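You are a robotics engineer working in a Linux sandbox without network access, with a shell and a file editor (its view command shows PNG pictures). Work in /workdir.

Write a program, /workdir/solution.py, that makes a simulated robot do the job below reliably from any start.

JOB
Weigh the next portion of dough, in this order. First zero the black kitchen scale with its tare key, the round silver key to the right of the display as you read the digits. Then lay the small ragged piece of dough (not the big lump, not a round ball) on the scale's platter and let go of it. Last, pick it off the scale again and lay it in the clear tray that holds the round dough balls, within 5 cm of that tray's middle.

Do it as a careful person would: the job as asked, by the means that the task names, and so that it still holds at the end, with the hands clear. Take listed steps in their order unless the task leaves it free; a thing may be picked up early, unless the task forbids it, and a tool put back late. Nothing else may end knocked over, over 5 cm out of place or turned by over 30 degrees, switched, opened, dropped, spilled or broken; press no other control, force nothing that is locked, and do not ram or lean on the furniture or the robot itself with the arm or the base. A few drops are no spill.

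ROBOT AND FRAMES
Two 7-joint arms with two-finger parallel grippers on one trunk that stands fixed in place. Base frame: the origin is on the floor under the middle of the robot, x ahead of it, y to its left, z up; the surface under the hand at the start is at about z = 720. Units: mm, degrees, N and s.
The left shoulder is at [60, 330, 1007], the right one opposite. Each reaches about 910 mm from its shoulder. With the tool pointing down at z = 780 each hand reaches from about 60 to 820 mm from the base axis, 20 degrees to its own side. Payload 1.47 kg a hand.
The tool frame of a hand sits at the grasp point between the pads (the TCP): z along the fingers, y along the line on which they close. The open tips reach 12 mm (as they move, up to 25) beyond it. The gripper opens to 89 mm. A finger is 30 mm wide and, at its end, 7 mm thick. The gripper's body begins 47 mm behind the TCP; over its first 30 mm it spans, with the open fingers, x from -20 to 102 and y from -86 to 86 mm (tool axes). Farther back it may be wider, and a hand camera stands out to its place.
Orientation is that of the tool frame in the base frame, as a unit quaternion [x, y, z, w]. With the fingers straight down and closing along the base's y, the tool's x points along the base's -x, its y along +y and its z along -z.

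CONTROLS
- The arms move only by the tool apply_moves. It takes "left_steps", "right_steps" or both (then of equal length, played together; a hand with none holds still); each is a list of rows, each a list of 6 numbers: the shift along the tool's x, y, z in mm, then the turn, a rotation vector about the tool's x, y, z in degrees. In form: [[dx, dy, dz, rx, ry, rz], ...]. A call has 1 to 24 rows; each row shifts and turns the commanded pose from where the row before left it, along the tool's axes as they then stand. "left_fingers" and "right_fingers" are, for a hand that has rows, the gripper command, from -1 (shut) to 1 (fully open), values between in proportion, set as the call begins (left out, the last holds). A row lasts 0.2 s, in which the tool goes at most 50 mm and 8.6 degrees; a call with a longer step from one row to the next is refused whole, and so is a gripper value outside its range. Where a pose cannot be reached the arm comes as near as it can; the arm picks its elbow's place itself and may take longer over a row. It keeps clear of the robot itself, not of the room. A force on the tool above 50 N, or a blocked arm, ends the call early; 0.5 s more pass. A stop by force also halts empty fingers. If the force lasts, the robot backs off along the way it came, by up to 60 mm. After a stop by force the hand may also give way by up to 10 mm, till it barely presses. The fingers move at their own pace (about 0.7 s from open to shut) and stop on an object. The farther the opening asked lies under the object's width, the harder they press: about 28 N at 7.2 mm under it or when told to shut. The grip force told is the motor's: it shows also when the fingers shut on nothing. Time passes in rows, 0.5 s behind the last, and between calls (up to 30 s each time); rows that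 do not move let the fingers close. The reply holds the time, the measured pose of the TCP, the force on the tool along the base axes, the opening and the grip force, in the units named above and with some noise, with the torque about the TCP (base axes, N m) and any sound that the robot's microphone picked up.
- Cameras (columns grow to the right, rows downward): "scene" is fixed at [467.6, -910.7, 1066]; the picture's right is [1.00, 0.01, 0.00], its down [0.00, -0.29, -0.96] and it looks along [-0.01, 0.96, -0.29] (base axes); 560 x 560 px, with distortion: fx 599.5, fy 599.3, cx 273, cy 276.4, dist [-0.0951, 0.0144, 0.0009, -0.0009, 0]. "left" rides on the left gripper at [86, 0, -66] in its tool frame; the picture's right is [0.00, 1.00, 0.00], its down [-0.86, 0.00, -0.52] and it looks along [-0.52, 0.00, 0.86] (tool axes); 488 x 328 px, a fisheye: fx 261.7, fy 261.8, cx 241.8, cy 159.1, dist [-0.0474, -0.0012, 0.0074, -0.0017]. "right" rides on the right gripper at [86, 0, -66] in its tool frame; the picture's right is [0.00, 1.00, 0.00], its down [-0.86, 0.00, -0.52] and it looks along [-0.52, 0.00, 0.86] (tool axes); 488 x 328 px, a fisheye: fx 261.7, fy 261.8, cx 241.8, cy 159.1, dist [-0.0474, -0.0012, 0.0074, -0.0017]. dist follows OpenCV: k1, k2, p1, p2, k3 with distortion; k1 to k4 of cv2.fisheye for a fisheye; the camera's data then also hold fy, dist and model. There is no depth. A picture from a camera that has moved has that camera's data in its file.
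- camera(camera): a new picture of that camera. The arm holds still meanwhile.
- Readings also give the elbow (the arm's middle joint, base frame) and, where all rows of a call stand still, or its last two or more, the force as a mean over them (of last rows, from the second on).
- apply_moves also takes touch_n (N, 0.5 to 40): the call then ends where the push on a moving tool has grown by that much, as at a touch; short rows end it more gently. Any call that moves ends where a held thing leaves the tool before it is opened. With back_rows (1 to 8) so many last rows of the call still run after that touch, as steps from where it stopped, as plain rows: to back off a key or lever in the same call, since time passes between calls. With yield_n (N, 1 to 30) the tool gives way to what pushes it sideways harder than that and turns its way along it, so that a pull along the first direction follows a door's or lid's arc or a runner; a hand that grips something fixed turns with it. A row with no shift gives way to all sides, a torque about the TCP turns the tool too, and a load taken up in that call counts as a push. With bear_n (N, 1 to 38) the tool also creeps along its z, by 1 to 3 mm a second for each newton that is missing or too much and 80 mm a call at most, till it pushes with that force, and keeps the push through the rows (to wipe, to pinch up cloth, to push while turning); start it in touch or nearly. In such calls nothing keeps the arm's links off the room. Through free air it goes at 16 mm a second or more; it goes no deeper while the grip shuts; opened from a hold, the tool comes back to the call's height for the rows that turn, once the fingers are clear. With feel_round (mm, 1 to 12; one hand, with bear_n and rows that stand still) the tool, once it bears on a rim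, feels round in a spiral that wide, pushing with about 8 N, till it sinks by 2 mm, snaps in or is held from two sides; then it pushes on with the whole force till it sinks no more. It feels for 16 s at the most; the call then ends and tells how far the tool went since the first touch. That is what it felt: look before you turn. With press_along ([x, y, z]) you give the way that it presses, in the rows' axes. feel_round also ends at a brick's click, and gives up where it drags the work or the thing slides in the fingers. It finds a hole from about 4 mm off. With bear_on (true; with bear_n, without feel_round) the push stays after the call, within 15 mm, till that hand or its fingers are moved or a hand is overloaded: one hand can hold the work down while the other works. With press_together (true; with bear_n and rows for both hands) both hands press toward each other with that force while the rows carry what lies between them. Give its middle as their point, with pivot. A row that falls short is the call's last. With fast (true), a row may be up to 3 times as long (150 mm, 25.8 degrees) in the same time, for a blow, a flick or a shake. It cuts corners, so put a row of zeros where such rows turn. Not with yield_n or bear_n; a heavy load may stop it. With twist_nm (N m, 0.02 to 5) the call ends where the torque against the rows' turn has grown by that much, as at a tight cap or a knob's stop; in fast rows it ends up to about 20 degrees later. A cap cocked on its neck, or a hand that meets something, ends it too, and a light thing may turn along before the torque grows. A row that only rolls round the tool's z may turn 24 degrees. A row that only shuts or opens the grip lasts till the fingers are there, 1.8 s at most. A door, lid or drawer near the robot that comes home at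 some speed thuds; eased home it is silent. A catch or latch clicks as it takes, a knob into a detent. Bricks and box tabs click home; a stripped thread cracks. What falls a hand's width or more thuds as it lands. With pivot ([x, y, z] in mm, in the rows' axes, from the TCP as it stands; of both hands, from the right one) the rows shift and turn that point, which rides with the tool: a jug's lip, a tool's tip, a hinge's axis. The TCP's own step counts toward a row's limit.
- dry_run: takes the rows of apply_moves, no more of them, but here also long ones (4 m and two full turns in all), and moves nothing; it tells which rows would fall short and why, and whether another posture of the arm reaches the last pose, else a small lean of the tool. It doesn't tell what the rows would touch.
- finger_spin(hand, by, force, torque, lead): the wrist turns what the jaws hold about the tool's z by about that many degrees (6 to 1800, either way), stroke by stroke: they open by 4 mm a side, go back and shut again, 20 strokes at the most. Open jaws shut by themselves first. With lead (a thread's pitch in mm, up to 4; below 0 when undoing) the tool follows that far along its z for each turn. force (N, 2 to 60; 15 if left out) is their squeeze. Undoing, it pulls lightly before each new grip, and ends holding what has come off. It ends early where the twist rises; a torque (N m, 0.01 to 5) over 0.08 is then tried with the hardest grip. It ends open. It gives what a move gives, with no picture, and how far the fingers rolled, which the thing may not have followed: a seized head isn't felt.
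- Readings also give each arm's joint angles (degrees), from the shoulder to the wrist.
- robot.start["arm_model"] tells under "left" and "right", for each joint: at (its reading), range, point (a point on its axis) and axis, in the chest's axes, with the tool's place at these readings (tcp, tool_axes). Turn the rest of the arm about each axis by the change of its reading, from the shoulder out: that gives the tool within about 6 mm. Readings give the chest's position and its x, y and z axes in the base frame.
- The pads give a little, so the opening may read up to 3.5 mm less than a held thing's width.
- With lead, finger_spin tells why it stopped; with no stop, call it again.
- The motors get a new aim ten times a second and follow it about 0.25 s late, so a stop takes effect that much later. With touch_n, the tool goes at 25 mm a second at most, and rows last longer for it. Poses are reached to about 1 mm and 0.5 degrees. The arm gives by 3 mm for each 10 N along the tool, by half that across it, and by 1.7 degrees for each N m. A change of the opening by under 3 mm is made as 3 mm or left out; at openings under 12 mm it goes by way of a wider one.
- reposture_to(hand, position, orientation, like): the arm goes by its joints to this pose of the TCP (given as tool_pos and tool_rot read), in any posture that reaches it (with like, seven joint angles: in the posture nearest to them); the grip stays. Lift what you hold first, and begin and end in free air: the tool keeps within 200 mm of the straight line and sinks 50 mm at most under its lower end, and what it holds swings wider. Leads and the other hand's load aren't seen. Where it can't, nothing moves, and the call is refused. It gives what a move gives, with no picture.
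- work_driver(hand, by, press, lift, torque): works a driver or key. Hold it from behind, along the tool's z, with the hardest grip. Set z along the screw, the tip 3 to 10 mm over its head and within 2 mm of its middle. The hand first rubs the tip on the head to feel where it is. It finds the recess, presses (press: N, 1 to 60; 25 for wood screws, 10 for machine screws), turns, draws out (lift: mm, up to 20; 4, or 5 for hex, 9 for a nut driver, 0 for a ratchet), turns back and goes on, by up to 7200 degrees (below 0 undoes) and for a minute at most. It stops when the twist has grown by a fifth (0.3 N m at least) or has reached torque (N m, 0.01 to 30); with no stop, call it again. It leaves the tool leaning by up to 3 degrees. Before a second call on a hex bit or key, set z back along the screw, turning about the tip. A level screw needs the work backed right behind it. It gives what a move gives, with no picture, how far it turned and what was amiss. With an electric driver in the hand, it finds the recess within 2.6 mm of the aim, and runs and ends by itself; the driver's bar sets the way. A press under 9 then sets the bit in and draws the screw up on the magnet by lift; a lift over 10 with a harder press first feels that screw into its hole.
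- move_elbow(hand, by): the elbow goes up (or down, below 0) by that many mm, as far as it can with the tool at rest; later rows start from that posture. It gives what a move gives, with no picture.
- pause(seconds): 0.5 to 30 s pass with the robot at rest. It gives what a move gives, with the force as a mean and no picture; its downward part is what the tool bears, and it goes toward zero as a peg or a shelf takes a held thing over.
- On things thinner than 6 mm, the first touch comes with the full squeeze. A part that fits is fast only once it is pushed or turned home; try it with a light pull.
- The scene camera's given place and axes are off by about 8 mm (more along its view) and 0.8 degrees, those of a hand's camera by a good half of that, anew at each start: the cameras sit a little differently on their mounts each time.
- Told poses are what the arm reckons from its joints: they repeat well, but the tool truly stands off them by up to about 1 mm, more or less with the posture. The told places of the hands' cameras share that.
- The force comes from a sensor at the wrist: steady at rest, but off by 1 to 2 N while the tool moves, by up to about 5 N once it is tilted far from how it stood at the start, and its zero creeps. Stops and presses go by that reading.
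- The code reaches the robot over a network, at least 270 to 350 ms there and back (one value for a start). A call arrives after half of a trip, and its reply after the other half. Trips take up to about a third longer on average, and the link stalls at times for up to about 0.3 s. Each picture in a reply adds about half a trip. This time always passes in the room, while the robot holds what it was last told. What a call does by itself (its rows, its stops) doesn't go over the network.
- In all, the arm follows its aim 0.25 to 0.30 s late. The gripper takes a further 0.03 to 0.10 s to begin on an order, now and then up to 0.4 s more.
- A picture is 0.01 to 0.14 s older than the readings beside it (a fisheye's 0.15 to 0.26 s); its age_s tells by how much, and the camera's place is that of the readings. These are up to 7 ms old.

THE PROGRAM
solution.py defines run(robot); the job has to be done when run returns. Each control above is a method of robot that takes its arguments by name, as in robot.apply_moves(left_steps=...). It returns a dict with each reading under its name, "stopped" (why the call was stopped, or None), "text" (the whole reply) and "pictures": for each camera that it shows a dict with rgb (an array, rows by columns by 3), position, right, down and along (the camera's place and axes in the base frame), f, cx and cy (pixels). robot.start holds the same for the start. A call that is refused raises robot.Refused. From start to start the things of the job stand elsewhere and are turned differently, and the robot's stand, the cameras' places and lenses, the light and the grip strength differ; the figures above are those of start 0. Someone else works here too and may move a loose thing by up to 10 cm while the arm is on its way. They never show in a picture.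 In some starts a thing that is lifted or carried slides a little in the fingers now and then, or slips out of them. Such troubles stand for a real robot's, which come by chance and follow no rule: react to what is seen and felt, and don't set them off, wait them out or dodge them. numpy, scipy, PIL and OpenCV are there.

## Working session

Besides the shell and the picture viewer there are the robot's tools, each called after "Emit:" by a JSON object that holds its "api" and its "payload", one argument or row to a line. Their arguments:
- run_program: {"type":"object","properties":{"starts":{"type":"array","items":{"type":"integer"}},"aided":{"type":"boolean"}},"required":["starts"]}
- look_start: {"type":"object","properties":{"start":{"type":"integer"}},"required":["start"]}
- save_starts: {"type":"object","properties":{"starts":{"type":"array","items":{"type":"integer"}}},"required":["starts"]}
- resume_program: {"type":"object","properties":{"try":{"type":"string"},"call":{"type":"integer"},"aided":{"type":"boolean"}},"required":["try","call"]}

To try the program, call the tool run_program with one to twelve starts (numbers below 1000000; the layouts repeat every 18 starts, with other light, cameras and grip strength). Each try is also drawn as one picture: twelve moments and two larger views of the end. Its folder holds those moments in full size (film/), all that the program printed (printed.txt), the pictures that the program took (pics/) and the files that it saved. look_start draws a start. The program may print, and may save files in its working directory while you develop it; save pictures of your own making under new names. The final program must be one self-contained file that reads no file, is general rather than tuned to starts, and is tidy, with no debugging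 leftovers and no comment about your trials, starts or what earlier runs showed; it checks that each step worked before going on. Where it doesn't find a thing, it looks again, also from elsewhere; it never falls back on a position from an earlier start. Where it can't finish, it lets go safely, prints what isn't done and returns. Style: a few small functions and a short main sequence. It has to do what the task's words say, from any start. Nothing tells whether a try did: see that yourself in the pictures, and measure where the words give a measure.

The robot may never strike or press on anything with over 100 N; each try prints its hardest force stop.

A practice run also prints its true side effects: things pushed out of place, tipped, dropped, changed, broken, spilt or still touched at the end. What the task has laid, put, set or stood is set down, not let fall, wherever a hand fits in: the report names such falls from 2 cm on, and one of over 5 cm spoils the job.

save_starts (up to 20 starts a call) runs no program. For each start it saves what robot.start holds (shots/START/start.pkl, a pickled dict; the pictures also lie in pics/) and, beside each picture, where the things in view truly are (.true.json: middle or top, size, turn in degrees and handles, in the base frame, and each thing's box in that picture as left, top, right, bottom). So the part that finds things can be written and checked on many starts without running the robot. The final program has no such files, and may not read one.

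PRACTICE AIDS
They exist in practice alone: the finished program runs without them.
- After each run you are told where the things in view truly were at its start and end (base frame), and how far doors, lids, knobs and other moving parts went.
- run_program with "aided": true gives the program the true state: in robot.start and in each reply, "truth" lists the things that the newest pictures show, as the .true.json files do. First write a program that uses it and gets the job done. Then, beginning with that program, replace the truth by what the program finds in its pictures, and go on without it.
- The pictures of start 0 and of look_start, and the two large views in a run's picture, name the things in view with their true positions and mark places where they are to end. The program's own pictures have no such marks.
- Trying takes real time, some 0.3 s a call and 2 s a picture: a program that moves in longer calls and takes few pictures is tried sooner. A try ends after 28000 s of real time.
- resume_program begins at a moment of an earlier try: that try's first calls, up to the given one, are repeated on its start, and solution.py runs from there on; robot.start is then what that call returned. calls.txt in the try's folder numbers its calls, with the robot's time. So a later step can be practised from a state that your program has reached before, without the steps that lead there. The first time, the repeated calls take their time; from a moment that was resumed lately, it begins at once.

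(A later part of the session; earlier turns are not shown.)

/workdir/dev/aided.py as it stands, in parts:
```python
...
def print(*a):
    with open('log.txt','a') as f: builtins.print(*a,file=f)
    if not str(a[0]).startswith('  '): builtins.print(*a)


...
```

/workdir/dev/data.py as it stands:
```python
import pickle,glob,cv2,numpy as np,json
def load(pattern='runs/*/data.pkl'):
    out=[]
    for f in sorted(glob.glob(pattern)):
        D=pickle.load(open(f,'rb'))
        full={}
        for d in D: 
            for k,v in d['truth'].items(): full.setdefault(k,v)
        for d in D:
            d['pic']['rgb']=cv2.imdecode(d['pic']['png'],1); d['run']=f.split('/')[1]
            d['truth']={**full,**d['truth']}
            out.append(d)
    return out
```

```bash
cd /workdir; cat >> dev/data.py <<'E'
def shots():
    import os
    ids=sorted(int(i) for i in os.listdir('shots')); lay={}
    for i in ids:
        for c in ('scene','left','right'):
            for t in json.load(open(f'shots/{i}/pics/000_{c}.true.json'))['things']:
                lay.setdefault(i%18,{}).setdefault(t['name'],t)
    for T in lay.values():
        if 'ball tray' not in T:
            f=T['free part of the ball tray']; a=np.radians(f['yaw']-90)
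            T['ball tray']=dict(centre=[f['top'][0]+35*np.cos(a),f['top'][1]+35*np.sin(a),728],yaw=f['yaw'])
    out=[]
    for i in ids:
        s=pickle.load(open(f'shots/{i}/start.pkl','rb'))
        for c in ('left','right'):
            out.append(dict(run=f's{i}',tag='start',side=c,pic=s['pictures'][c],pos=np.array(s[c+'_tool_pos']),quat=s[c+'_tool_rot'],opening=s[c+'_opening'],truth=lay[i%18]))
    return out
def fix(d):
    T=d['truth']
    if 'ball tray' not in T and 'free part of the ball tray' in T:
        f=T['free part of the ball tray']; a=np.radians(f['yaw']-90)
        T['ball tray']=dict(centre=[f['top'][0]+35*np.cos(a),f['top'][1]+35*np.sin(a),728],yaw=f['yaw'])
    return d
def tile(ims,cols,f='/tmp/m.png'):
    H=max(i.shape[0] for i in ims); W=max(i.shape[1] for i in ims)
    ims=[cv2.copyMakeBorder(i if i.ndim==3 else cv2.merge([i]*3),0,H-i.shape[0]+2,0,W-i.shape[1]+2,0) for i in ims]
    while len(ims)%cols: ims.append(ims[0]*0)
    cv2.imwrite(f,np.vstack([np.hstack(ims[k:k+cols]) for k in range(0,len(ims),cols)])[...,::-1])
E
cat > dev/stats.py <<'E'
import sys; sys.path.insert(0,'dev')
from data import *
def project(p,P):
    d=np.asarray(P,float)-p['position']; x,y,z=d@p['right'],d@p['down'],d@p['along']
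    r=np.hypot(x,y)+1e-9; t=np.arctan2(r,z); k=p['dist']; td=t*(1+k[0]*t**2+k[1]*t**4+k[2]*t**6+k[3]*t**8)
    return p['cx']+p['f']*td*x/r,p['cy']+p['fy']*td*y/r
S=shots(); print(set((d['pic']['model'],d['pic']['rgb'].shape,d['pic']['f']) for d in S))
print([ (d['run'],np.round(d['pic']['position']-d['pos'],0).tolist(),np.round(d['pic']['along'],2).tolist()) for d in S[:12]])
def col(d,P,r=2):
    u,v=project(d['pic'],P); u,v=int(round(u)),int(round(v))
    if not(10<u<478 and 5<v<195): return None
    return np.median(d['pic']['rgb'][v-r:v+r+1,u-r:u+r+1].reshape(-1,3),0)
R={k:[] for k in('piece','tray','plat','wood')}
for d in S+[fix(d) for d in load() if d['side']!='scene']:
    T=d['truth']; im=d['pic']['rgb'][20:190,60:430].reshape(-1,3).astype(float)
    pc=np.array(T['torn dough piece']['centre'])
    w=[col(d,[x,y,720],4) for x in range(330,640,30) for y in (-20,240,400,450,500,550) ]
    w=[c for c in w if c is not None]
    if len(w)<5: continue
    w=np.median(w,0); R['wood'].append([np.log(w[1]),np.log(w[1]/w[0]),np.log(w[1]/w[2])])
    for k,P in(('piece',pc+[0,0,6]),('tray',np.array(T['ball tray']['centre'])+[40,40,-5]),('plat',np.array(T['scale platter']['top'])+[30,40,0])):
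        c=col(d,P)
        if c is not None:
            c=c+1;l=np.log(c/w); R[k].append([l[1],l[1]-l[0],l[1]-l[2]])
for k,v in R.items(): print(k,len(v),'\n',np.percentile(v,[0,2,10,50,90,98,100],axis=0).round(2).T)
b=sorted(S,key=lambda d:np.median(d['pic']['rgb'][20:190,60:430]))
c=sorted(S,key=lambda d:np.median(d['pic']['rgb'][20:190,60:430,2]/(1.+d['pic']['rgb'][20:190,60:430,0])))
tile([cv2.resize(d['pic']['rgb'],None,fx=.7,fy=.7,interpolation=cv2.INTER_AREA) for d in b[:4]+b[-4:]+c[:2]+c[-2:]],4)
E
python3 dev/stats.py
```

```text
{('fisheye', (328, 488, 3), 261.7)}
[('s0', [-86.0, -1.0, 64.0], [0.52, 0.0, -0.86]), ('s0', [-86.0, 0.0, 66.0], [0.52, -0.0, -0.86]), ('s1', [-86.0, -1.0, 65.0], [0.52, -0.0, -0.86]), ('s1', [-87.0, 0.0, 66.0], [0.52, -0.0, -0.86]), ('s2', [-86.0, -1.0, 65.0], [0.52, 0.0, -0.86]), ('s2', [-86.0, 0.0, 66.0], [0.52, -0.0, -0.86]), ('s3', [-86.0, -1.0, 65.0], [0.52, 0.0, -0.86]), ('s3', [-86.0, 0.0, 66.0], [0.52, 0.0, -0.86]), ('s4', [-86.0, -1.0, 64.0], [0.52, 0.0, -0.86]), ('s4', [-86.0, 0.0, 66.0], [0.52, 0.0, -0.86]), ('s5', [-86.0, -0.0, 64.0], [0.52, 0.0, -0.86]), ('s5', [-86.0, 0.0, 66.0], [0.52, 0.0, -0.86])]
piece 210 
 [[-2.09 -0.55  0.27  0.47  0.62  0.68  1.22]
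 [-0.12  0.    0.07  0.1   0.12  0.14  0.15]
 [-0.14 -0.09 -0.07 -0.05 -0.02  0.13  0.27]]
tray 75 
 [[-0.11 -0.02  0.14  0.28  0.48  1.02  1.56]
 [-0.1  -0.03  0.03  0.09  0.11  0.12  0.13]
 [-0.22 -0.21 -0.2  -0.16 -0.07  0.04  0.06]]
plat 250 
 [[-1.84 -1.48 -1.37 -0.99 -0.54 -0.11  0.26]
 [-0.02  0.04  0.13  0.16  0.22  0.25  0.28]
 [-0.36 -0.32 -0.3  -0.26 -0.22 -0.04  0.05]]
wood 378 
 [[ 3.45  4.09  4.6   4.81  4.98  5.09  5.23]
 [-0.29 -0.21 -0.16 -0.12 -0.07  0.    0.16]
 [-0.05  0.04  0.17  0.22  0.27  0.31  0.34]]
```

View /tmp/m.png

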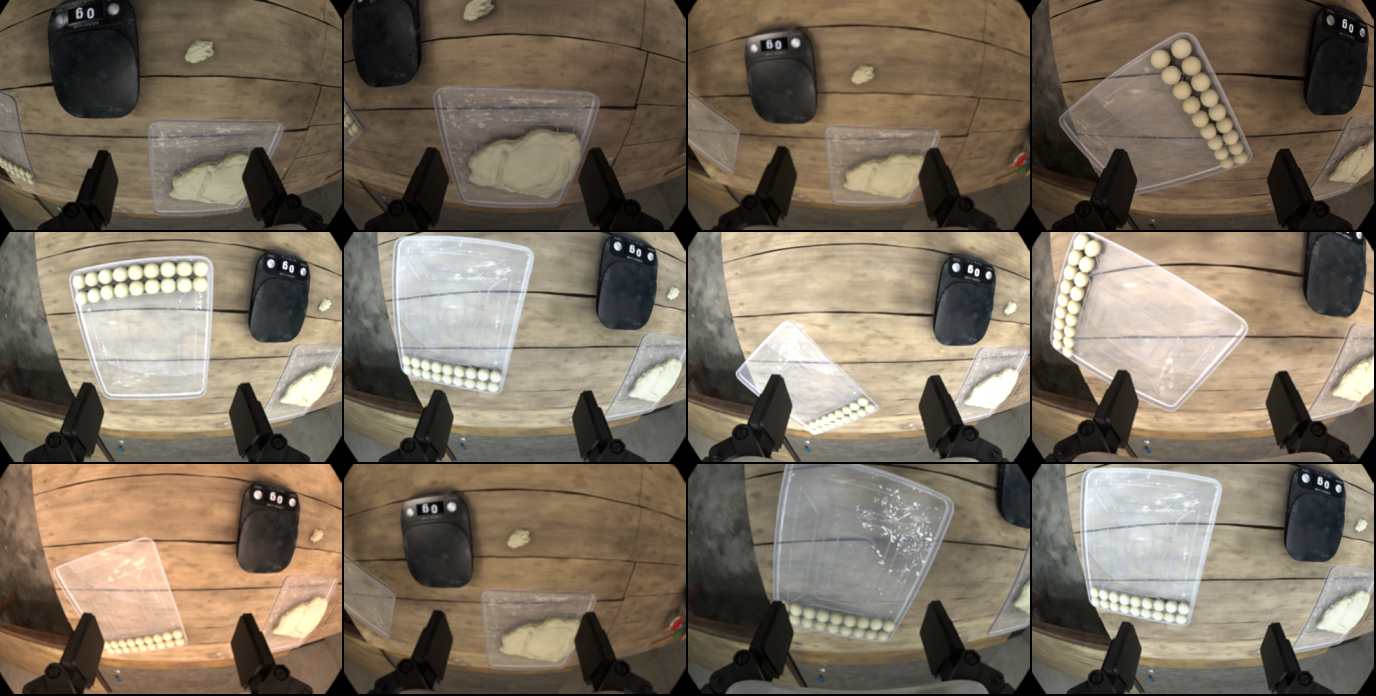

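```bash
cd /workdir; cat > dev/feat.py <<'E'
import sys; sys.path.insert(0,'dev')
from data import *
S=shots(); D=load()
b=sorted(S,key=lambda d:np.median(d['pic']['rgb'][20:190,60:430]))
pick=lambda r,t,s:[d for d in D if d['run']==r and d['tag']==t and d['side']==s][0]
ims=[]
for d in [b[0],b[3],b[-2],pick('008_start4','tray_end','right'),pick('008_start4','laid','right'),pick('008_start4','lifted','right'),pick('008_start5','carried','right'),pick('008_start3','tray_end','right'),pick('008_start3','piece_near','left'),pick('008_start2','laid','right')]:
    rgb=d['pic']['rgb']; l=np.log(cv2.GaussianBlur(rgb.astype(np.float32),(0,0),1.2)+8)
    g=1.58*l[...,1]-l[...,0]-.58*l[...,2]; g-=np.median(g[l[...,1]>np.median(l[...,1])-.3])
    k=l[...,2]-l[...,0]
    u=lambda a:cv2.merge([np.clip(a,0,255).astype(np.uint8)]*3)
    ims+=[cv2.resize(i,None,fx=.58,fy=.58,interpolation=cv2.INTER_AREA) for i in (rgb,u(80+g*2000),u(128+(k-np.median(k))*400))]
tile(ims,6)
E
python3 dev/feat.py
```

```text
(no output)
```

View /tmp/m.png

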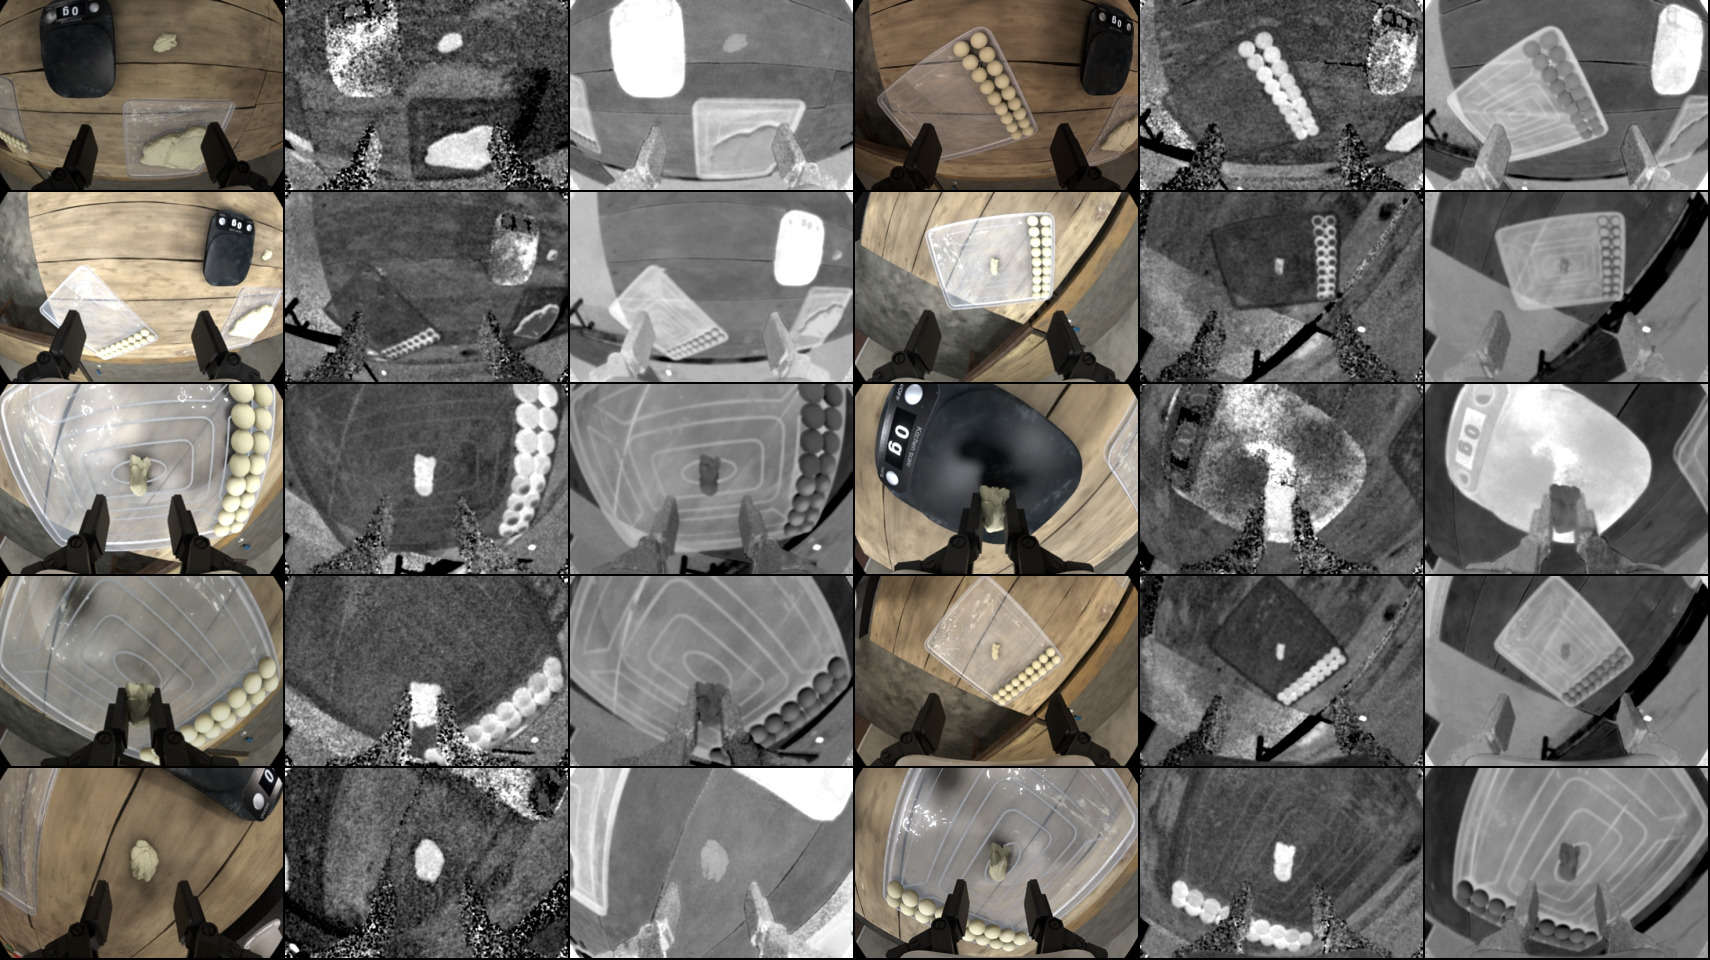

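```bash
cd /workdir; cat > dev/geo.py <<'E'
import sys; sys.path.insert(0,'dev')
from data import *
from scipy.spatial.transform import Rotation as Rot
def project(p,P):
    d=np.asarray(P,float)-p['position']; x,y,z=d@p['right'],d@p['down'],d@p['along']
    r=np.hypot(x,y)+1e-9; t=np.arctan2(r,z); k=p['dist']; td=t*(1+k[0]*t**2+k[1]*t**4+k[2]*t**6+k[3]*t**8)
    return (p['cx']+p['f']*td*x/r).astype('f4'),(p['cy']+p['fy']*td*y/r).astype('f4')
D=[fix(d) for d in load()]
pick=lambda r,t,s:[d for d in D if d['run']==r and d['tag']==t and d['side']==s][0]
def ortho(d,c,ang,half,res,z):
    u,v=np.meshgrid(np.arange(-half,half,res),np.arange(half,-half,-res)); a=np.radians(ang)
    P=np.dstack([c[0]+u*np.cos(a)-v*np.sin(a),c[1]+u*np.sin(a)+v*np.cos(a),u*0+z])
    im=cv2.remap(d['pic']['rgb'],*project(d['pic'],P),cv2.INTER_LINEAR)
    for t in range(-200,201,20):
        k=int((t+half)/res)
        if 0<=k<len(im):
            L=14 if t%100==0 else 6; im[k,:L]=im[:L,k]=(255,0,0)
    return im
ims=[]
for r in ('008_start3','008_start4','008_start9'):
    d=pick(r,'scale_mid','left'); ims.append(ortho(d,d['truth']['kitchen scale']['centre'],0,125,.5,742))
for r,t in (('008_start3','tray_end'),('008_start4','tray'),('008_start5','carried')):
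    d=pick(r,t,'right'); T=d['truth']['ball tray']; ims.append(ortho(d,T['centre'],T['yaw']-90,250,1,735))
for r,t in (('008_start3','survey'),('008_start4','key_near'),('008_start5','piece_near')):
    d=pick(r,t,'left'); im=d['pic']['rgb'].copy(); w=d['opening']/2; tip=np.interp(2*w,[0,20,35,55,70,89],[24.7,25.5,25,22.3,19,12.7])
    for s in(-1,1):
        for box in (([-15,15],[w,w+10],[tip-45,tip]),([-15,15],[w,w+20],[-47,tip-35]),([-18,18],[w,w+45],[-60,-35])):
            P=np.array(np.meshgrid(*box)).reshape(3,-1).T*[1,s,1]
            uv=np.stack(project(d['pic'],Rot.from_quat(d['quat']).apply(P)+d['pos']),1)
            cv2.polylines(im,[cv2.convexHull(uv.astype(np.int32))],True,(0,255,0))
    ims.append(im)
tile(ims,3)
E
python3 dev/geo.py
```

```text
(no output)
```

View /tmp/m.png

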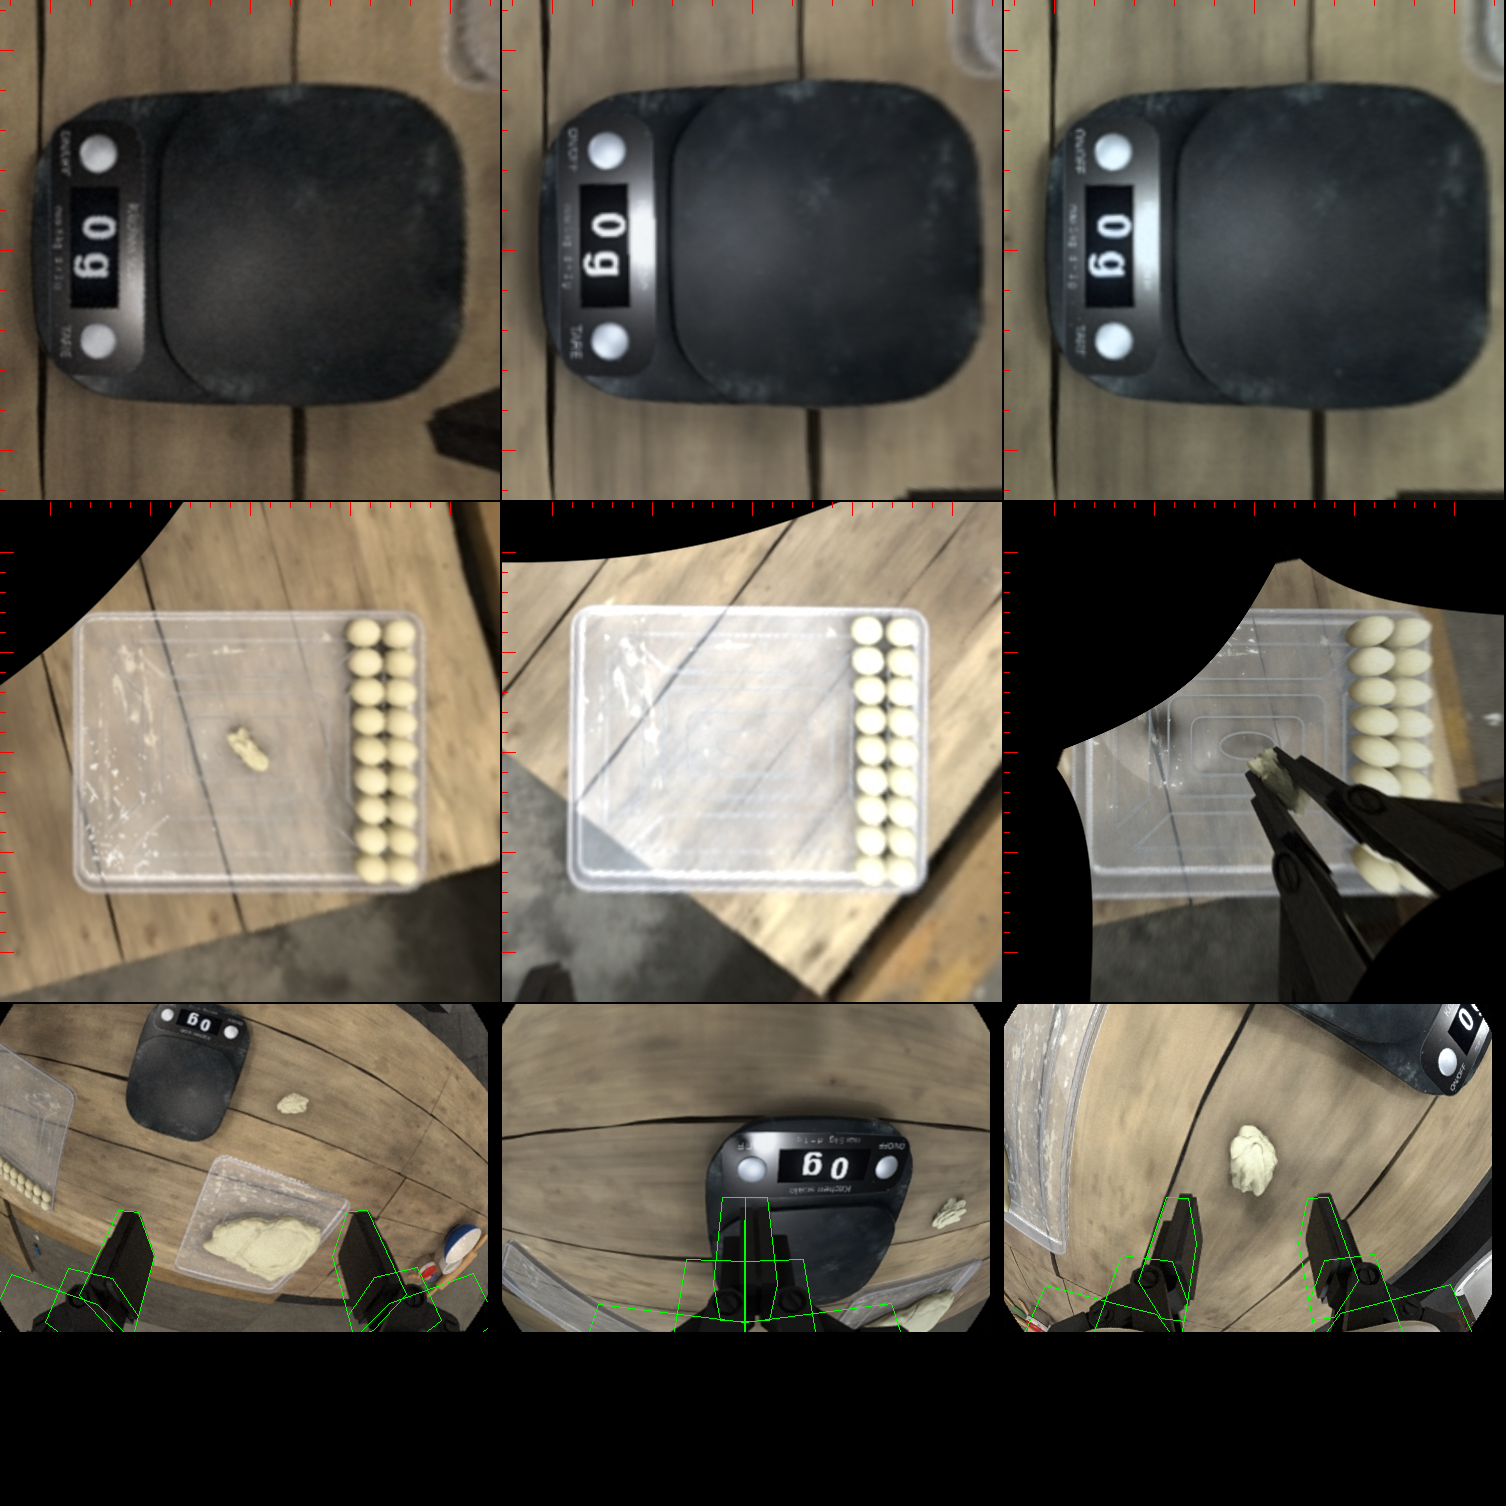

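```bash
cd /workdir; cat > dev/vision.py <<'E'
"""Tare the kitchen scale, weigh the torn piece of dough, then lay it in the tray of dough balls.

Lengths are in mm and angles in degrees, in the base frame unless said otherwise.
"""
from collections import namedtuple

import cv2
import numpy as np
from scipy import ndimage
from scipy.spatial.transform import Rotation

TABLE_Z = 720.0
KEY_Z, PLATTER_Z = TABLE_Z + 22, TABLE_Z + 28
TRAY_FLOOR_Z, TRAY_RIM_Z = TABLE_Z + 3, TABLE_Z + 15

# Shapes in their own axes. The scale's first axis points up the digits, its second to their left.
SCALE_SHAPE = (107, 79, 50)  # half length, half width, corner radius
TARE_KEY, POWER_KEY, PLATTER = (-74, -47), (-74, 47), (30, 0)
TRAY_SHAPE = (177, 142, 15)
BALL_PITCH = 30
PIECE_HEIGHT = 18

Place = namedtuple('Place', 'xy angle score')
Piece = namedtuple('Piece', 'xy angle width ground')


# ---------------------------------------------------------------- geometry

def heading(angle):
    return np.array([np.cos(np.radians(angle)), np.sin(np.radians(angle))])


def bearing(vector):
    return float(np.degrees(np.arctan2(vector[1], vector[0])))


def distance(a, b):
    return float(np.hypot(a[0] - b[0], a[1] - b[1]))


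def point_on(place, offset):
    return place.xy + offset[0] * heading(place.angle) + offset[1] * heading(place.angle + 90)


def outside(shape, u, v):
    """Signed distance from the outline of a rounded rectangle, in its own axes."""
    du, dv = np.abs(u) - shape[0] + shape[2], np.abs(v) - shape[1] + shape[2]
    return np.hypot(np.maximum(du, 0), np.maximum(dv, 0)) + np.minimum(np.maximum(du, dv), 0) - shape[2]


def gap_to(place, shape, xy):
    offset = xy - place.xy
    return outside(shape, offset @ heading(place.angle), offset @ heading(place.angle + 90))


def square_grid(centre, half, cell):
    steps = np.arange(-(half // cell), half // cell + 1) * float(cell)
    return np.dstack(np.meshgrid(steps, steps, indexing='ij')) + centre


def tip_length(opening):
    """How far the fingertips reach beyond the TCP."""
    return float(np.interp(opening, [0, 20, 35, 55, 70, 89], [24.7, 25.5, 25.0, 22.3, 19.0, 12.7]))


# ---------------------------------------------------------------- seeing

class View:
    """A hand camera's picture as layers that depend little on the light.

    light: log brightness. blue: log blue over red, high on the scale and the tray's rim.
    green: green excess, high on dough alone among the bright things. All are near zero on the wood.
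    """

    def __init__(self, picture, tool_pos, tool_rot, opening):
        self.picture, self.tool_pos, self.tool_rot, self.opening = picture, tool_pos, tool_rot, opening
        rgb = cv2.GaussianBlur(picture['rgb'].astype(np.float32), (0, 0), 1.2)
        red, green, blue = np.log(rgb + 8).transpose(2, 0, 1)
        self.clear = self.clear_pixels()
        lit = self.clear & (green > np.percentile(green[self.clear], 80) - 0.6)
        excess = 1.58 * green - red - 0.58 * blue
        self.light = green - np.median(green[lit])
        self.blue = blue - red - np.percentile((blue - red)[lit], 10)
        self.green = excess - np.median(excess[lit])
        self.dough = ((self.green > 0.035) | (rgb[..., 1] > 248)) & (self.blue < 0.28) & (self.light > -1.3)

    def pixels(self, points):
        """Columns and rows at which points in the room appear."""
        camera = self.picture
        x, y, z = ((points - camera['position']) @ camera[axis] for axis in ('right', 'down', 'along'))
        radius = np.hypot(x, y) + 1e-9
        angle = np.minimum(np.arctan2(radius, z), 1.4)
        bent = angle * np.polyval([*camera['dist'][::-1], 1], angle ** 2) / radius
        return (np.float32(camera['cx'] + camera['f'] * bent * x),
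                np.float32(camera['cy'] + camera['fy'] * bent * y))

    def box_mask(self, *spans):
        """The pixels that a box in the tool's axes covers."""
        corners = np.array(np.meshgrid(*spans)).reshape(3, -1).T
        outline = np.int32(np.column_stack(self.pixels(self.tool_rot.apply(corners) + self.tool_pos)))
        mask = np.zeros(self.picture['rgb'].shape[:2], np.uint8)
        return cv2.fillConvexPoly(mask, cv2.convexHull(outline), 1) > 0

    def clear_pixels(self):
        """Pixels within the lens's circle that the hand's own fingers don't cover."""
        height, width = self.picture['rgb'].shape[:2]
        rows, columns = np.mgrid[:height, :width]
        hidden = (np.hypot(columns - self.picture['cx'], rows - self.picture['cy']) > 0.52 * width) | (rows > 0.93 * height)
        tip = tip_length(self.opening)
        for side in (-1, 1):
            for thickness, depth in ((10, (tip - 45, tip)), (22, (-47, tip - 33)), (45, (-60, -35))):
                hidden |= self.box_mask((-16, 16), side * (self.opening / 2 + np.array([0, thickness])), depth)
        return ~ndimage.binary_dilation(hidden, iterations=9)

    def from_above(self, layer, grid, z):
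        """The layer as it lies on the plane at height z."""
        points = np.dstack([grid, np.full(grid.shape[:2], z)])
        return cv2.remap(np.float32(layer), *self.pixels(points), cv2.INTER_LINEAR)

    def contrast(self, layer, grid, z, size):
        """The layer from above, less its mean over about size mm; zero where it is not seen."""
        seen = np.float32(self.from_above(self.clear, grid, z) > 0.99)
        flat, sigma = self.from_above(layer, grid, z) * seen, size / distance(grid[0, 0], grid[0, 1])
        mean = cv2.GaussianBlur(flat, (0, 0), sigma) / (cv2.GaussianBlur(seen, (0, 0), sigma) + 1e-4)
        return (flat - mean) * seen


def best_fit(terms, grid, angles, size):
    """The place at which the patterns, functions of the thing's own axes, best match their layers."""
    offsets = square_grid((0, 0), size, distance(grid[0, 0], grid[0, 1]))
    fits = []
    for angle in angles:
        u, v = offsets @ heading(angle), offsets @ heading(angle + 90)
        score = sum(cv2.filter2D(layer, -1, np.float32(pattern(u, v)), borderType=cv2.BORDER_CONSTANT)
                    for layer, pattern in terms)
        fits.append(Place(grid[np.unravel_index(score.argmax(), score.shape)], float(angle), float(score.max())))
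    return max(fits, key=lambda fit: fit.score)


def edge_pattern(gap, band):
    """Mean just inside an outline less the mean just outside it."""
    inner, outer = np.clip(1 - np.abs(2 * gap / band + 1), 0, 1), np.clip(1 - np.abs(2 * gap / band - 1), 0, 1)
    return inner / inner.sum() - outer / outer.sum()


def key_pattern(u, v):
    return edge_pattern(np.minimum(*(np.hypot(u - a, v - b) for a, b in (TARE_KEY, POWER_KEY))) - 9, 7)


def find_scale(view, near):
    """A dark rounded slab with two bright round keys at one end."""
    def fit(grid, angles):
        dark = view.contrast(np.clip(2 * view.blue - view.light, 0.3, 1.3), grid, KEY_Z, 15)
        light = view.contrast(np.clip(view.light, -1.3, 0.3), grid, KEY_Z, 15)
        outline = lambda u, v: edge_pattern(outside(SCALE_SHAPE, u, v), 14)
        return best_fit([(dark, outline), (light, key_pattern)], grid, angles, 135)

    rough = fit(square_grid(near, 400, 3), range(0, 360, 4))
    scale = fit(square_grid(rough.xy, 140, 1), rough.angle + np.arange(-4, 4.1))
    return scale if scale.score > -1 else None


def find_balls(view, grid):
    """A map that is 1 at the middle of each round lump of dough that has others beside it."""
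    cell, z = distance(grid[0, 0], grid[0, 1]), TRAY_FLOOR_Z + BALL_PITCH / 2
    round_ = cv2.GaussianBlur(view.contrast(view.light, grid, z, 11), (0, 0), 5 / cell)
    doughy = cv2.GaussianBlur(view.from_above(view.dough, grid, z), (0, 0), 8 / cell) > 0.5
    peaks = doughy & (round_ > 0.02) & (round_ == ndimage.maximum_filter(round_, int(BALL_PITCH / cell)))
    gaps = np.linalg.norm(grid[peaks][:, None] - grid[peaks], axis=2)
    balls = np.zeros(peaks.shape, np.float32)
    balls[peaks] = (np.abs(gaps - BALL_PITCH) < 6).sum(1) >= 2
    return balls


def find_tray(view, near):
    """A bluish rectangular rim around the dough balls."""
    grid = square_grid(near, 450, 3)
    rim, balls = view.contrast(np.clip(view.blue, 0, 0.35), grid, TRAY_RIM_Z, 15), find_balls(view, grid)
    outline = lambda u, v: edge_pattern(outside(TRAY_SHAPE, u, v), 14)
    inside = lambda u, v: 0.1 * (outside(TRAY_SHAPE, u, v) < -5) / max(balls.sum(), 8)
    tray = best_fit([(rim, outline), (balls, inside)], grid, range(0, 180, 2), 240)
    return tray, balls.sum(), (gap_to(tray, TRAY_SHAPE, grid[balls > 0]) < 0).sum()
E
cat > dev/ev1.py <<'E'
import sys,time; sys.path.insert(0,'dev')
from data import *; from vision import *
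import collections
from multiprocessing import Pool
cv2.setNumThreads(1)
A=[fix(d) for d in load() if d['side']!='scene']+shots()
def view(d): return View(d['pic'],d['pos'],Rotation.from_quat(d['quat']),d['opening'])
def sc(i):
    d=A[i]; v=view(d); s=find_scale(v,d['pos'][:2]); T=d['truth']
    return np.round([distance(point_on(s,TARE_KEY),T['tare key']['centre']),(s.angle+180)%360-180,s.score],2)
def tr(i):
    d=A[i]; v=view(d); t,n,m=find_tray(v,d['pos'][:2]+100*heading(bearing(-v.tool_rot.apply([1,0,0])))); T=d['truth']['ball tray']
    return np.round([distance(t.xy,T['centre']),(t.angle-T['yaw'])%180-90,t.score,n,m],3)
if __name__=='__main__':
    f={'sc':sc,'tr':tr}[sys.argv[1]]; I=[i for i,d in enumerate(A) if d['tag']+':'+d['side'][0] in sys.argv[3:]]
    t=time.time(); R=Pool(2).map(f,I); print('s each',(time.time()-t)*2/len(I))
    G=collections.defaultdict(list)
    for i,r in zip(I,R): G[A[i]['tag'],A[i]['side']].append((A[i]['run'],r))
    np.set_printoptions(suppress=True,linewidth=200)
    for k,g in G.items():
        ok=np.array([r for _,r in g if r[0]<float(sys.argv[2])]); bad=[(n,r.tolist()) for n,r in g if r[0]>=float(sys.argv[2])]
        print(k,len(ok),'/',len(g),*([] if not len(ok) else ['min',ok.min(0),'med',np.median(ok,0),'max',ok.max(0)]))
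        if bad: print('    bad (top):',sorted(bad,key=lambda b:-b[1][2])[:4])
E
python3 dev/ev1.py sc 25 survey:l survey:r scale_mid:l key_near:l carried:l laid:l on_scale:l piece_mid:r piece_near:r tray_end:r start:l start:r; python3 dev/ev1.py tr 25 survey:l survey:r tray:r tray_end:r carried:r laid:r parked:l start:l start:r
```

```text
s each 0.7065072041970712
('survey', 'left') 12 / 12 min [ 1.49 -1.    0.89] med [4.61  0.    1.395] max [7.82 1.   1.69]
('survey', 'right') 1 / 12 min [13.02  0.    1.42] med [13.02  0.    1.42] max [13.02  0.    1.42]
    bad (top): [('008_start3', [145.93, 81.0, 0.38]), ('008_start8', [144.98, 81.0, 0.37]), ('008_start14', [795.69, 81.0, 0.3]), ('008_start2', [806.29, 91.0, 0.3])]
('scale_mid', 'left') 12 / 12 min [1.94 0.   1.04] med [2.845 0.    1.455] max [6.   1.   1.56]
('key_near', 'left') 12 / 12 min [  0.64 -12.     1.01] med [5.655 0.    1.11 ] max [24.69  2.    1.21]
('carried', 'left') 10 / 11 min [1.61 0.   0.96] med [3.865 1.    1.04 ] max [7.44 2.   1.55]
    bad (top): [('008_start8', [37.16, -83.0, 0.97])]
('laid', 'left') 11 / 11 min [1.84 0.   0.92] med [3.67 1.   1.1 ] max [8.32 1.   1.62]
('on_scale', 'left') 11 / 11 min [1.14 0.   1.22] med [4.35 0.   1.46] max [6.42 1.   1.59]
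('piece_mid', 'right') 11 / 11 min [ 1.53 -1.    0.82] med [3.31 0.   1.16] max [9.97 0.   1.49]
('piece_near', 'right') 11 / 11 min [ 1.08 -1.    1.26] med [4.92 0.   1.6 ] max [10.29  0.    1.72]
('tray_end', 'right') 0 / 11
    bad (top): [('008_start11', [669.71, -180.0, 0.42]), ('008_start1', [668.09, -180.0, 0.41]), ('008_start4', [665.14, 179.0, 0.41]), ('008_start3', [543.14, -180.0, 0.39])]
('start', 'left') 66 / 78 min [ 1.09 -7.    0.35] med [5.19  0.    1.055] max [17.81  2.    1.65]
    bad (top): [('s38', [58.93, -31.0, 0.38]), ('s65', [130.22, -39.0, 0.34]), ('s66', [133.55, -38.0, 0.34]), ('s0', [110.83, -86.0, 0.33])]
('start', 'right') 49 / 78 min [ 0.51 -1.    0.53] med [6.07 0.   1.51] max [14.74  3.    1.74]
    bad (top): [('s62', [38.41, -15.0, 0.73]), ('s28', [107.75, 55.0, 0.67]), ('s41', [95.55, 79.0, 0.66]), ('s9', [108.23, 57.0, 0.64])]
s each 0.8791777915142952
('survey', 'left') 3 / 12 min [ 8.222 -1.     0.089  3.     3.   ] med [ 8.354  1.     0.128 11.    11.   ] max [13.931  1.     0.159 14.    11.   ]
    bad (top): [('008_start8', [64.634, 89.0, 0.138, 14.0, 14.0]), ('008_start14', [55.444, 89.0, 0.132, 12.0, 12.0]), ('008_start11', [596.174, 82.0, 0.113, 9.0, 3.0]), ('008_start1', [554.814, 80.0, 0.084, 0.0, 0.0])]
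('survey', 'right') 12 / 12 min [ 2.    -1.     0.132  1.     1.   ] med [ 5.5355  0.      0.2015 14.5    14.5   ] max [11.259  1.     0.244 18.    18.   ]
('parked', 'left') 0 / 11
    bad (top): [('008_start2', [408.639, -89.0, 0.176, 8.0, 8.0]), ('008_start8', [610.131, 61.0, 0.152, 6.0, 6.0]), ('008_start11', [602.278, 82.0, 0.106, 2.0, 2.0]), ('008_start4', [623.484, -40.0, 0.099, 2.0, 2.0])]
('tray', 'right') 11 / 11 min [ 0.749 -1.     0.164  3.     3.   ] med [ 5.012  0.     0.21  16.    16.   ] max [14.259  1.     0.251 19.    18.   ]
('carried', 'right') 7 / 11 min [ 4.596 -3.     0.092  4.     4.   ] med [7.253 0.    0.132 8.    8.   ] max [17.241  1.     0.148 11.    11.   ]
    bad (top): [('008_start5', [59.463, -84.0, 0.112, 9.0, 9.0]), ('008_start1', [29.527, -6.0, 0.067, 3.0, 3.0]), ('008_start8', [72.509, 1.0, 0.047, 0.0, 0.0]), ('008_start11', [35.047, -90.0, 0.034, 1.0, 0.0])]
('laid', 'right') 9 / 11 min [ 2.734 -6.     0.042  1.     1.   ] med [6.794 0.    0.116 6.    6.   ] max [21.315  3.     0.144 10.    10.   ]
    bad (top): [('008_start1', [38.64, -6.0, 0.048, 1.0, 1.0]), ('008_start8', [68.809, -1.0, 0.048, 0.0, 0.0])]
('tray_end', 'right') 11 / 11 min [ 1.233 -2.     0.174  8.     8.   ] med [ 4.648  0.     0.209 15.    14.   ] max [17.181  1.     0.243 18.    18.   ]
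('start', 'left') 10 / 78 min [ 4.982 -2.     0.069  2.     2.   ] med [16.8935 -1.      0.1465  8.      8.    ] max [23.     1.     0.162 13.    13.   ]
    bad (top): [('s44', [57.523, 89.0, 0.154, 13.0, 13.0]), ('s35', [577.824, -73.0, 0.15, 3.0, 3.0]), ('s26', [63.104, 89.0, 0.148, 14.0, 14.0]), ('s12', [46.52, -90.0, 0.134, 14.0, 14.0])]
('start', 'right') 71 / 78 min [ 0.424 -2.     0.055  0.     0.   ] med [ 7.596  0.     0.184 12.    12.   ] max [22.295  2.     0.227 19.    18.   ]
    bad (top): [('s62', [51.52, 89.0, 0.186, 16.0, 16.0]), ('s68', [47.103, -89.0, 0.179, 16.0, 16.0]), ('s48', [43.347, -90.0, 0.177, 18.0, 18.0]), ('s50', [53.402, -89.0, 0.169, 16.0, 16.0])]
```

```bash
cd /workdir; cat > dev/v1.py <<'E'
import sys; sys.path.insert(0,'dev')
from ev1 import *
u8=lambda a:cv2.merge([np.clip(a,0,255).astype(np.uint8)]*3)
ims=[]
def rgb(v,g,z): return np.dstack([v.from_above(v.picture['rgb'][...,c],g,z) for c in range(3)]).astype(np.uint8)
K=[i for i,d in enumerate(A) if d['tag']=='key_near']; K=sorted(K,key=lambda i:-sc(i)[0])[:2]
for i in K:
    d=A[i]; v=view(d); g=square_grid(np.array(d['truth']['kitchen scale']['centre'][:2]),140,1)
    ims+=[rgb(v,g,742),u8(128+250*v.contrast(np.clip(2*v.blue-v.light,.3,1.3),g,742,15)),u8(128+200*v.contrast(np.clip(v.light,-1.3,.3),g,742,15))]
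K=[i for i,d in enumerate(A) if d['tag'] in('tray','survey') and d['side']=='right']; K=sorted(K,key=lambda i:tr(i)[3])[:4]
for i in K:
    d=A[i]; v=view(d); g=square_grid(np.array(d['truth']['ball tray']['centre'][:2]),280,2)
    ims+=[rgb(v,g,738),u8(128+1200*cv2.GaussianBlur(v.contrast(v.light,g,738,11),(0,0),2.5)),u8(255*v.from_above(v.dough,g,738))]
tile(ims,6)
E
python3 dev/v1.py
```

```text
(no output)
```

View /tmp/m.png

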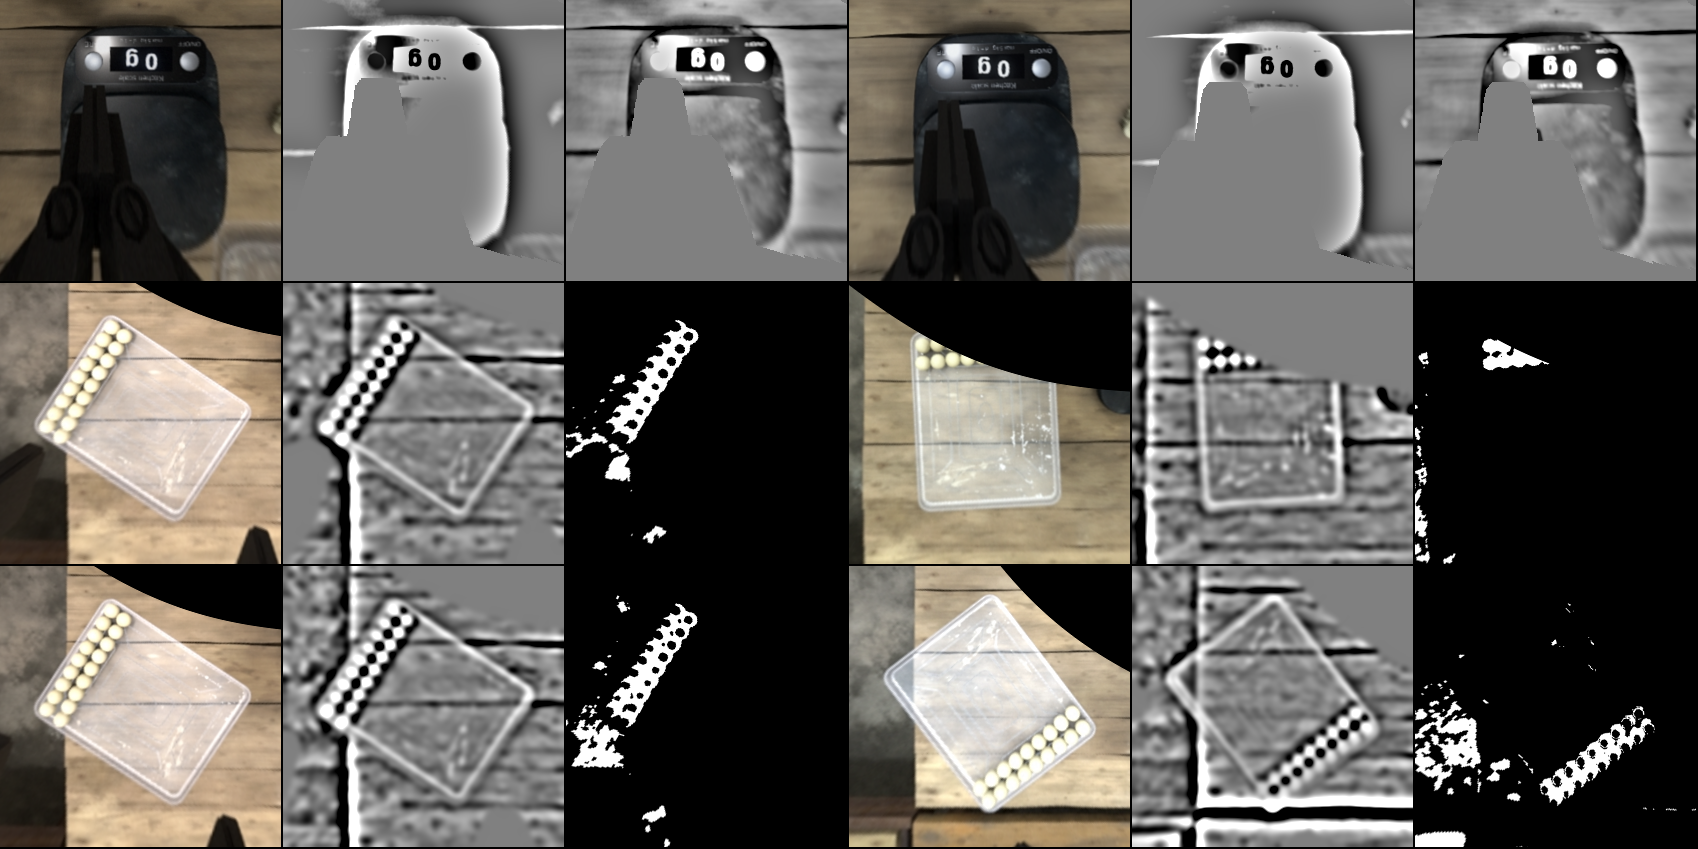

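```bash
cd /workdir; cat > dev/v2.py <<'E'
import sys; sys.path.insert(0,'dev')
from ev1 import *
np.set_printoptions(suppress=True,linewidth=200,precision=3)
def tone(x,a,p): return x*(1+a*(x/255)**p)
for run in('008_start4','008_start15','007_start6','008_start9','008_start3'):
    px=[];wd=[]
    for d in A:
        if d['run']==run and d['side']=='right' and d['tag'] in('tray','survey','tray_end'):
            v=view(d); T=d['truth']['ball tray']; t=Place(np.array(T['centre'][:2]),T['yaw']-90,0)
            P=np.array([[*point_on(t,(a,b)),738] for a in np.arange(110,160,1.5) for b in np.arange(-125,125,1.5)])
            u,w=v.pixels(P); ok=(u>0)&(u<487)&(w>0)&(w<300); im=cv2.GaussianBlur(d['pic']['rgb'].astype('f4'),(0,0),1.2)
            px.append(im[w[ok].astype(int),u[ok].astype(int)])
    px=np.vstack(px); print(run,'max',px.max(0))
    for lo in (120,150,170,190,205,215,225,235,242):
        m=px[(px[:,1]>lo)&(px[:,1]<lo+8)]
        if len(m)>30: c=np.median(m,0); l=np.log(c+8); print('   ',c.round(0),len(m),'G/R %.3f G/B %.3f'%(l[1]-l[0],l[1]-l[2]),'exc %.3f'%(1.58*l[1]-l[0]-.58*l[2]))
E
python3 dev/v2.py
```

```text
008_start4 max [254.996 254.968 254.88 ]
    [127. 124. 109.] 138 G/R -0.020 G/B 0.120 exc 0.049
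    [158. 155. 133.] 213 G/R -0.020 G/B 0.142 exc 0.062
    [178. 175. 150.] 311 G/R -0.017 G/B 0.147 exc 0.068
    [198. 194. 166.] 422 G/R -0.018 G/B 0.148 exc 0.068
    [213. 210. 180.] 634 G/R -0.016 G/B 0.146 exc 0.069
    [222. 219. 189.] 817 G/R -0.015 G/B 0.143 exc 0.068
    [232. 229. 201.] 1136 G/R -0.012 G/B 0.128 exc 0.062
    [241. 239. 213.] 1558 G/R -0.008 G/B 0.112 exc 0.057
    [248. 247. 223.] 2252 G/R -0.006 G/B 0.095 exc 0.049
008_start15 max [255.    254.995 254.224]
    [135. 124. 101.] 154 G/R -0.081 G/B 0.190 exc 0.029
    [166. 154. 128.] 374 G/R -0.069 G/B 0.177 exc 0.034
    [186. 174. 145.] 554 G/R -0.065 G/B 0.176 exc 0.037
    [207. 194. 160.] 776 G/R -0.063 G/B 0.183 exc 0.043
    [222. 209. 174.] 1090 G/R -0.058 G/B 0.175 exc 0.044
    [231. 219. 184.] 1110 G/R -0.052 G/B 0.167 exc 0.045
    [240. 229. 195.] 1231 G/R -0.043 G/B 0.157 exc 0.048
    [248. 239. 206.] 1478 G/R -0.033 G/B 0.145 exc 0.051
    [252. 247. 216.] 2117 G/R -0.020 G/B 0.128 exc 0.054
007_start6 max [254.846 254.924 228.587]
    [127. 124. 103.] 385 G/R -0.023 G/B 0.176 exc 0.079
    [157. 154. 138.] 1036 G/R -0.015 G/B 0.108 exc 0.048
    [177. 174. 143.] 768 G/R -0.016 G/B 0.187 exc 0.092
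    [197. 194. 158.] 665 G/R -0.014 G/B 0.195 exc 0.099
    [212. 209. 172.] 729 G/R -0.011 G/B 0.191 exc 0.100
    [221. 219. 180.] 756 G/R -0.008 G/B 0.187 exc 0.100
    [229. 229. 191.] 858 G/R -0.003 G/B 0.173 exc 0.098
    [239. 239. 201.] 615 G/R -0.001 G/B 0.164 exc 0.094
    [245. 245. 209.] 358 G/R 0.003 G/B 0.154 exc 0.092
008_start9 max [254.994 254.741 224.104]
    [134. 124.  96.] 426 G/R -0.075 G/B 0.240 exc 0.065
    [166. 154. 119.] 744 G/R -0.072 G/B 0.247 exc 0.071
    [187. 174. 136.] 1077 G/R -0.069 G/B 0.238 exc 0.070
    [208. 194. 153.] 1268 G/R -0.065 G/B 0.226 exc 0.066
    [222. 209. 168.] 1449 G/R -0.059 G/B 0.211 exc 0.063
    [232. 219. 178.] 1610 G/R -0.055 G/B 0.198 exc 0.060
    [239. 228. 188.] 910 G/R -0.048 G/B 0.184 exc 0.058
    [250. 239. 194.] 616 G/R -0.044 G/B 0.202 exc 0.073
    [254. 246. 202.] 762 G/R -0.029 G/B 0.188 exc 0.080
008_start3 max [253.878 243.492 204.506]
    [135. 124.  95.] 383 G/R -0.081 G/B 0.243 exc 0.060
    [167. 154. 119.] 760 G/R -0.078 G/B 0.249 exc 0.066
    [188. 174. 136.] 1194 G/R -0.075 G/B 0.235 exc 0.061
    [208. 194. 153.] 1487 G/R -0.069 G/B 0.224 exc 0.061
    [223. 209. 167.] 1774 G/R -0.062 G/B 0.215 exc 0.063
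    [232. 219. 177.] 1590 G/R -0.058 G/B 0.206 exc 0.061
    [242. 229. 186.] 963 G/R -0.055 G/B 0.202 exc 0.062
    [250. 238. 196.] 679 G/R -0.047 G/B 0.188 exc 0.062
    [253. 243. 202.] 40 G/R -0.042 G/B 0.175 exc 0.060
```

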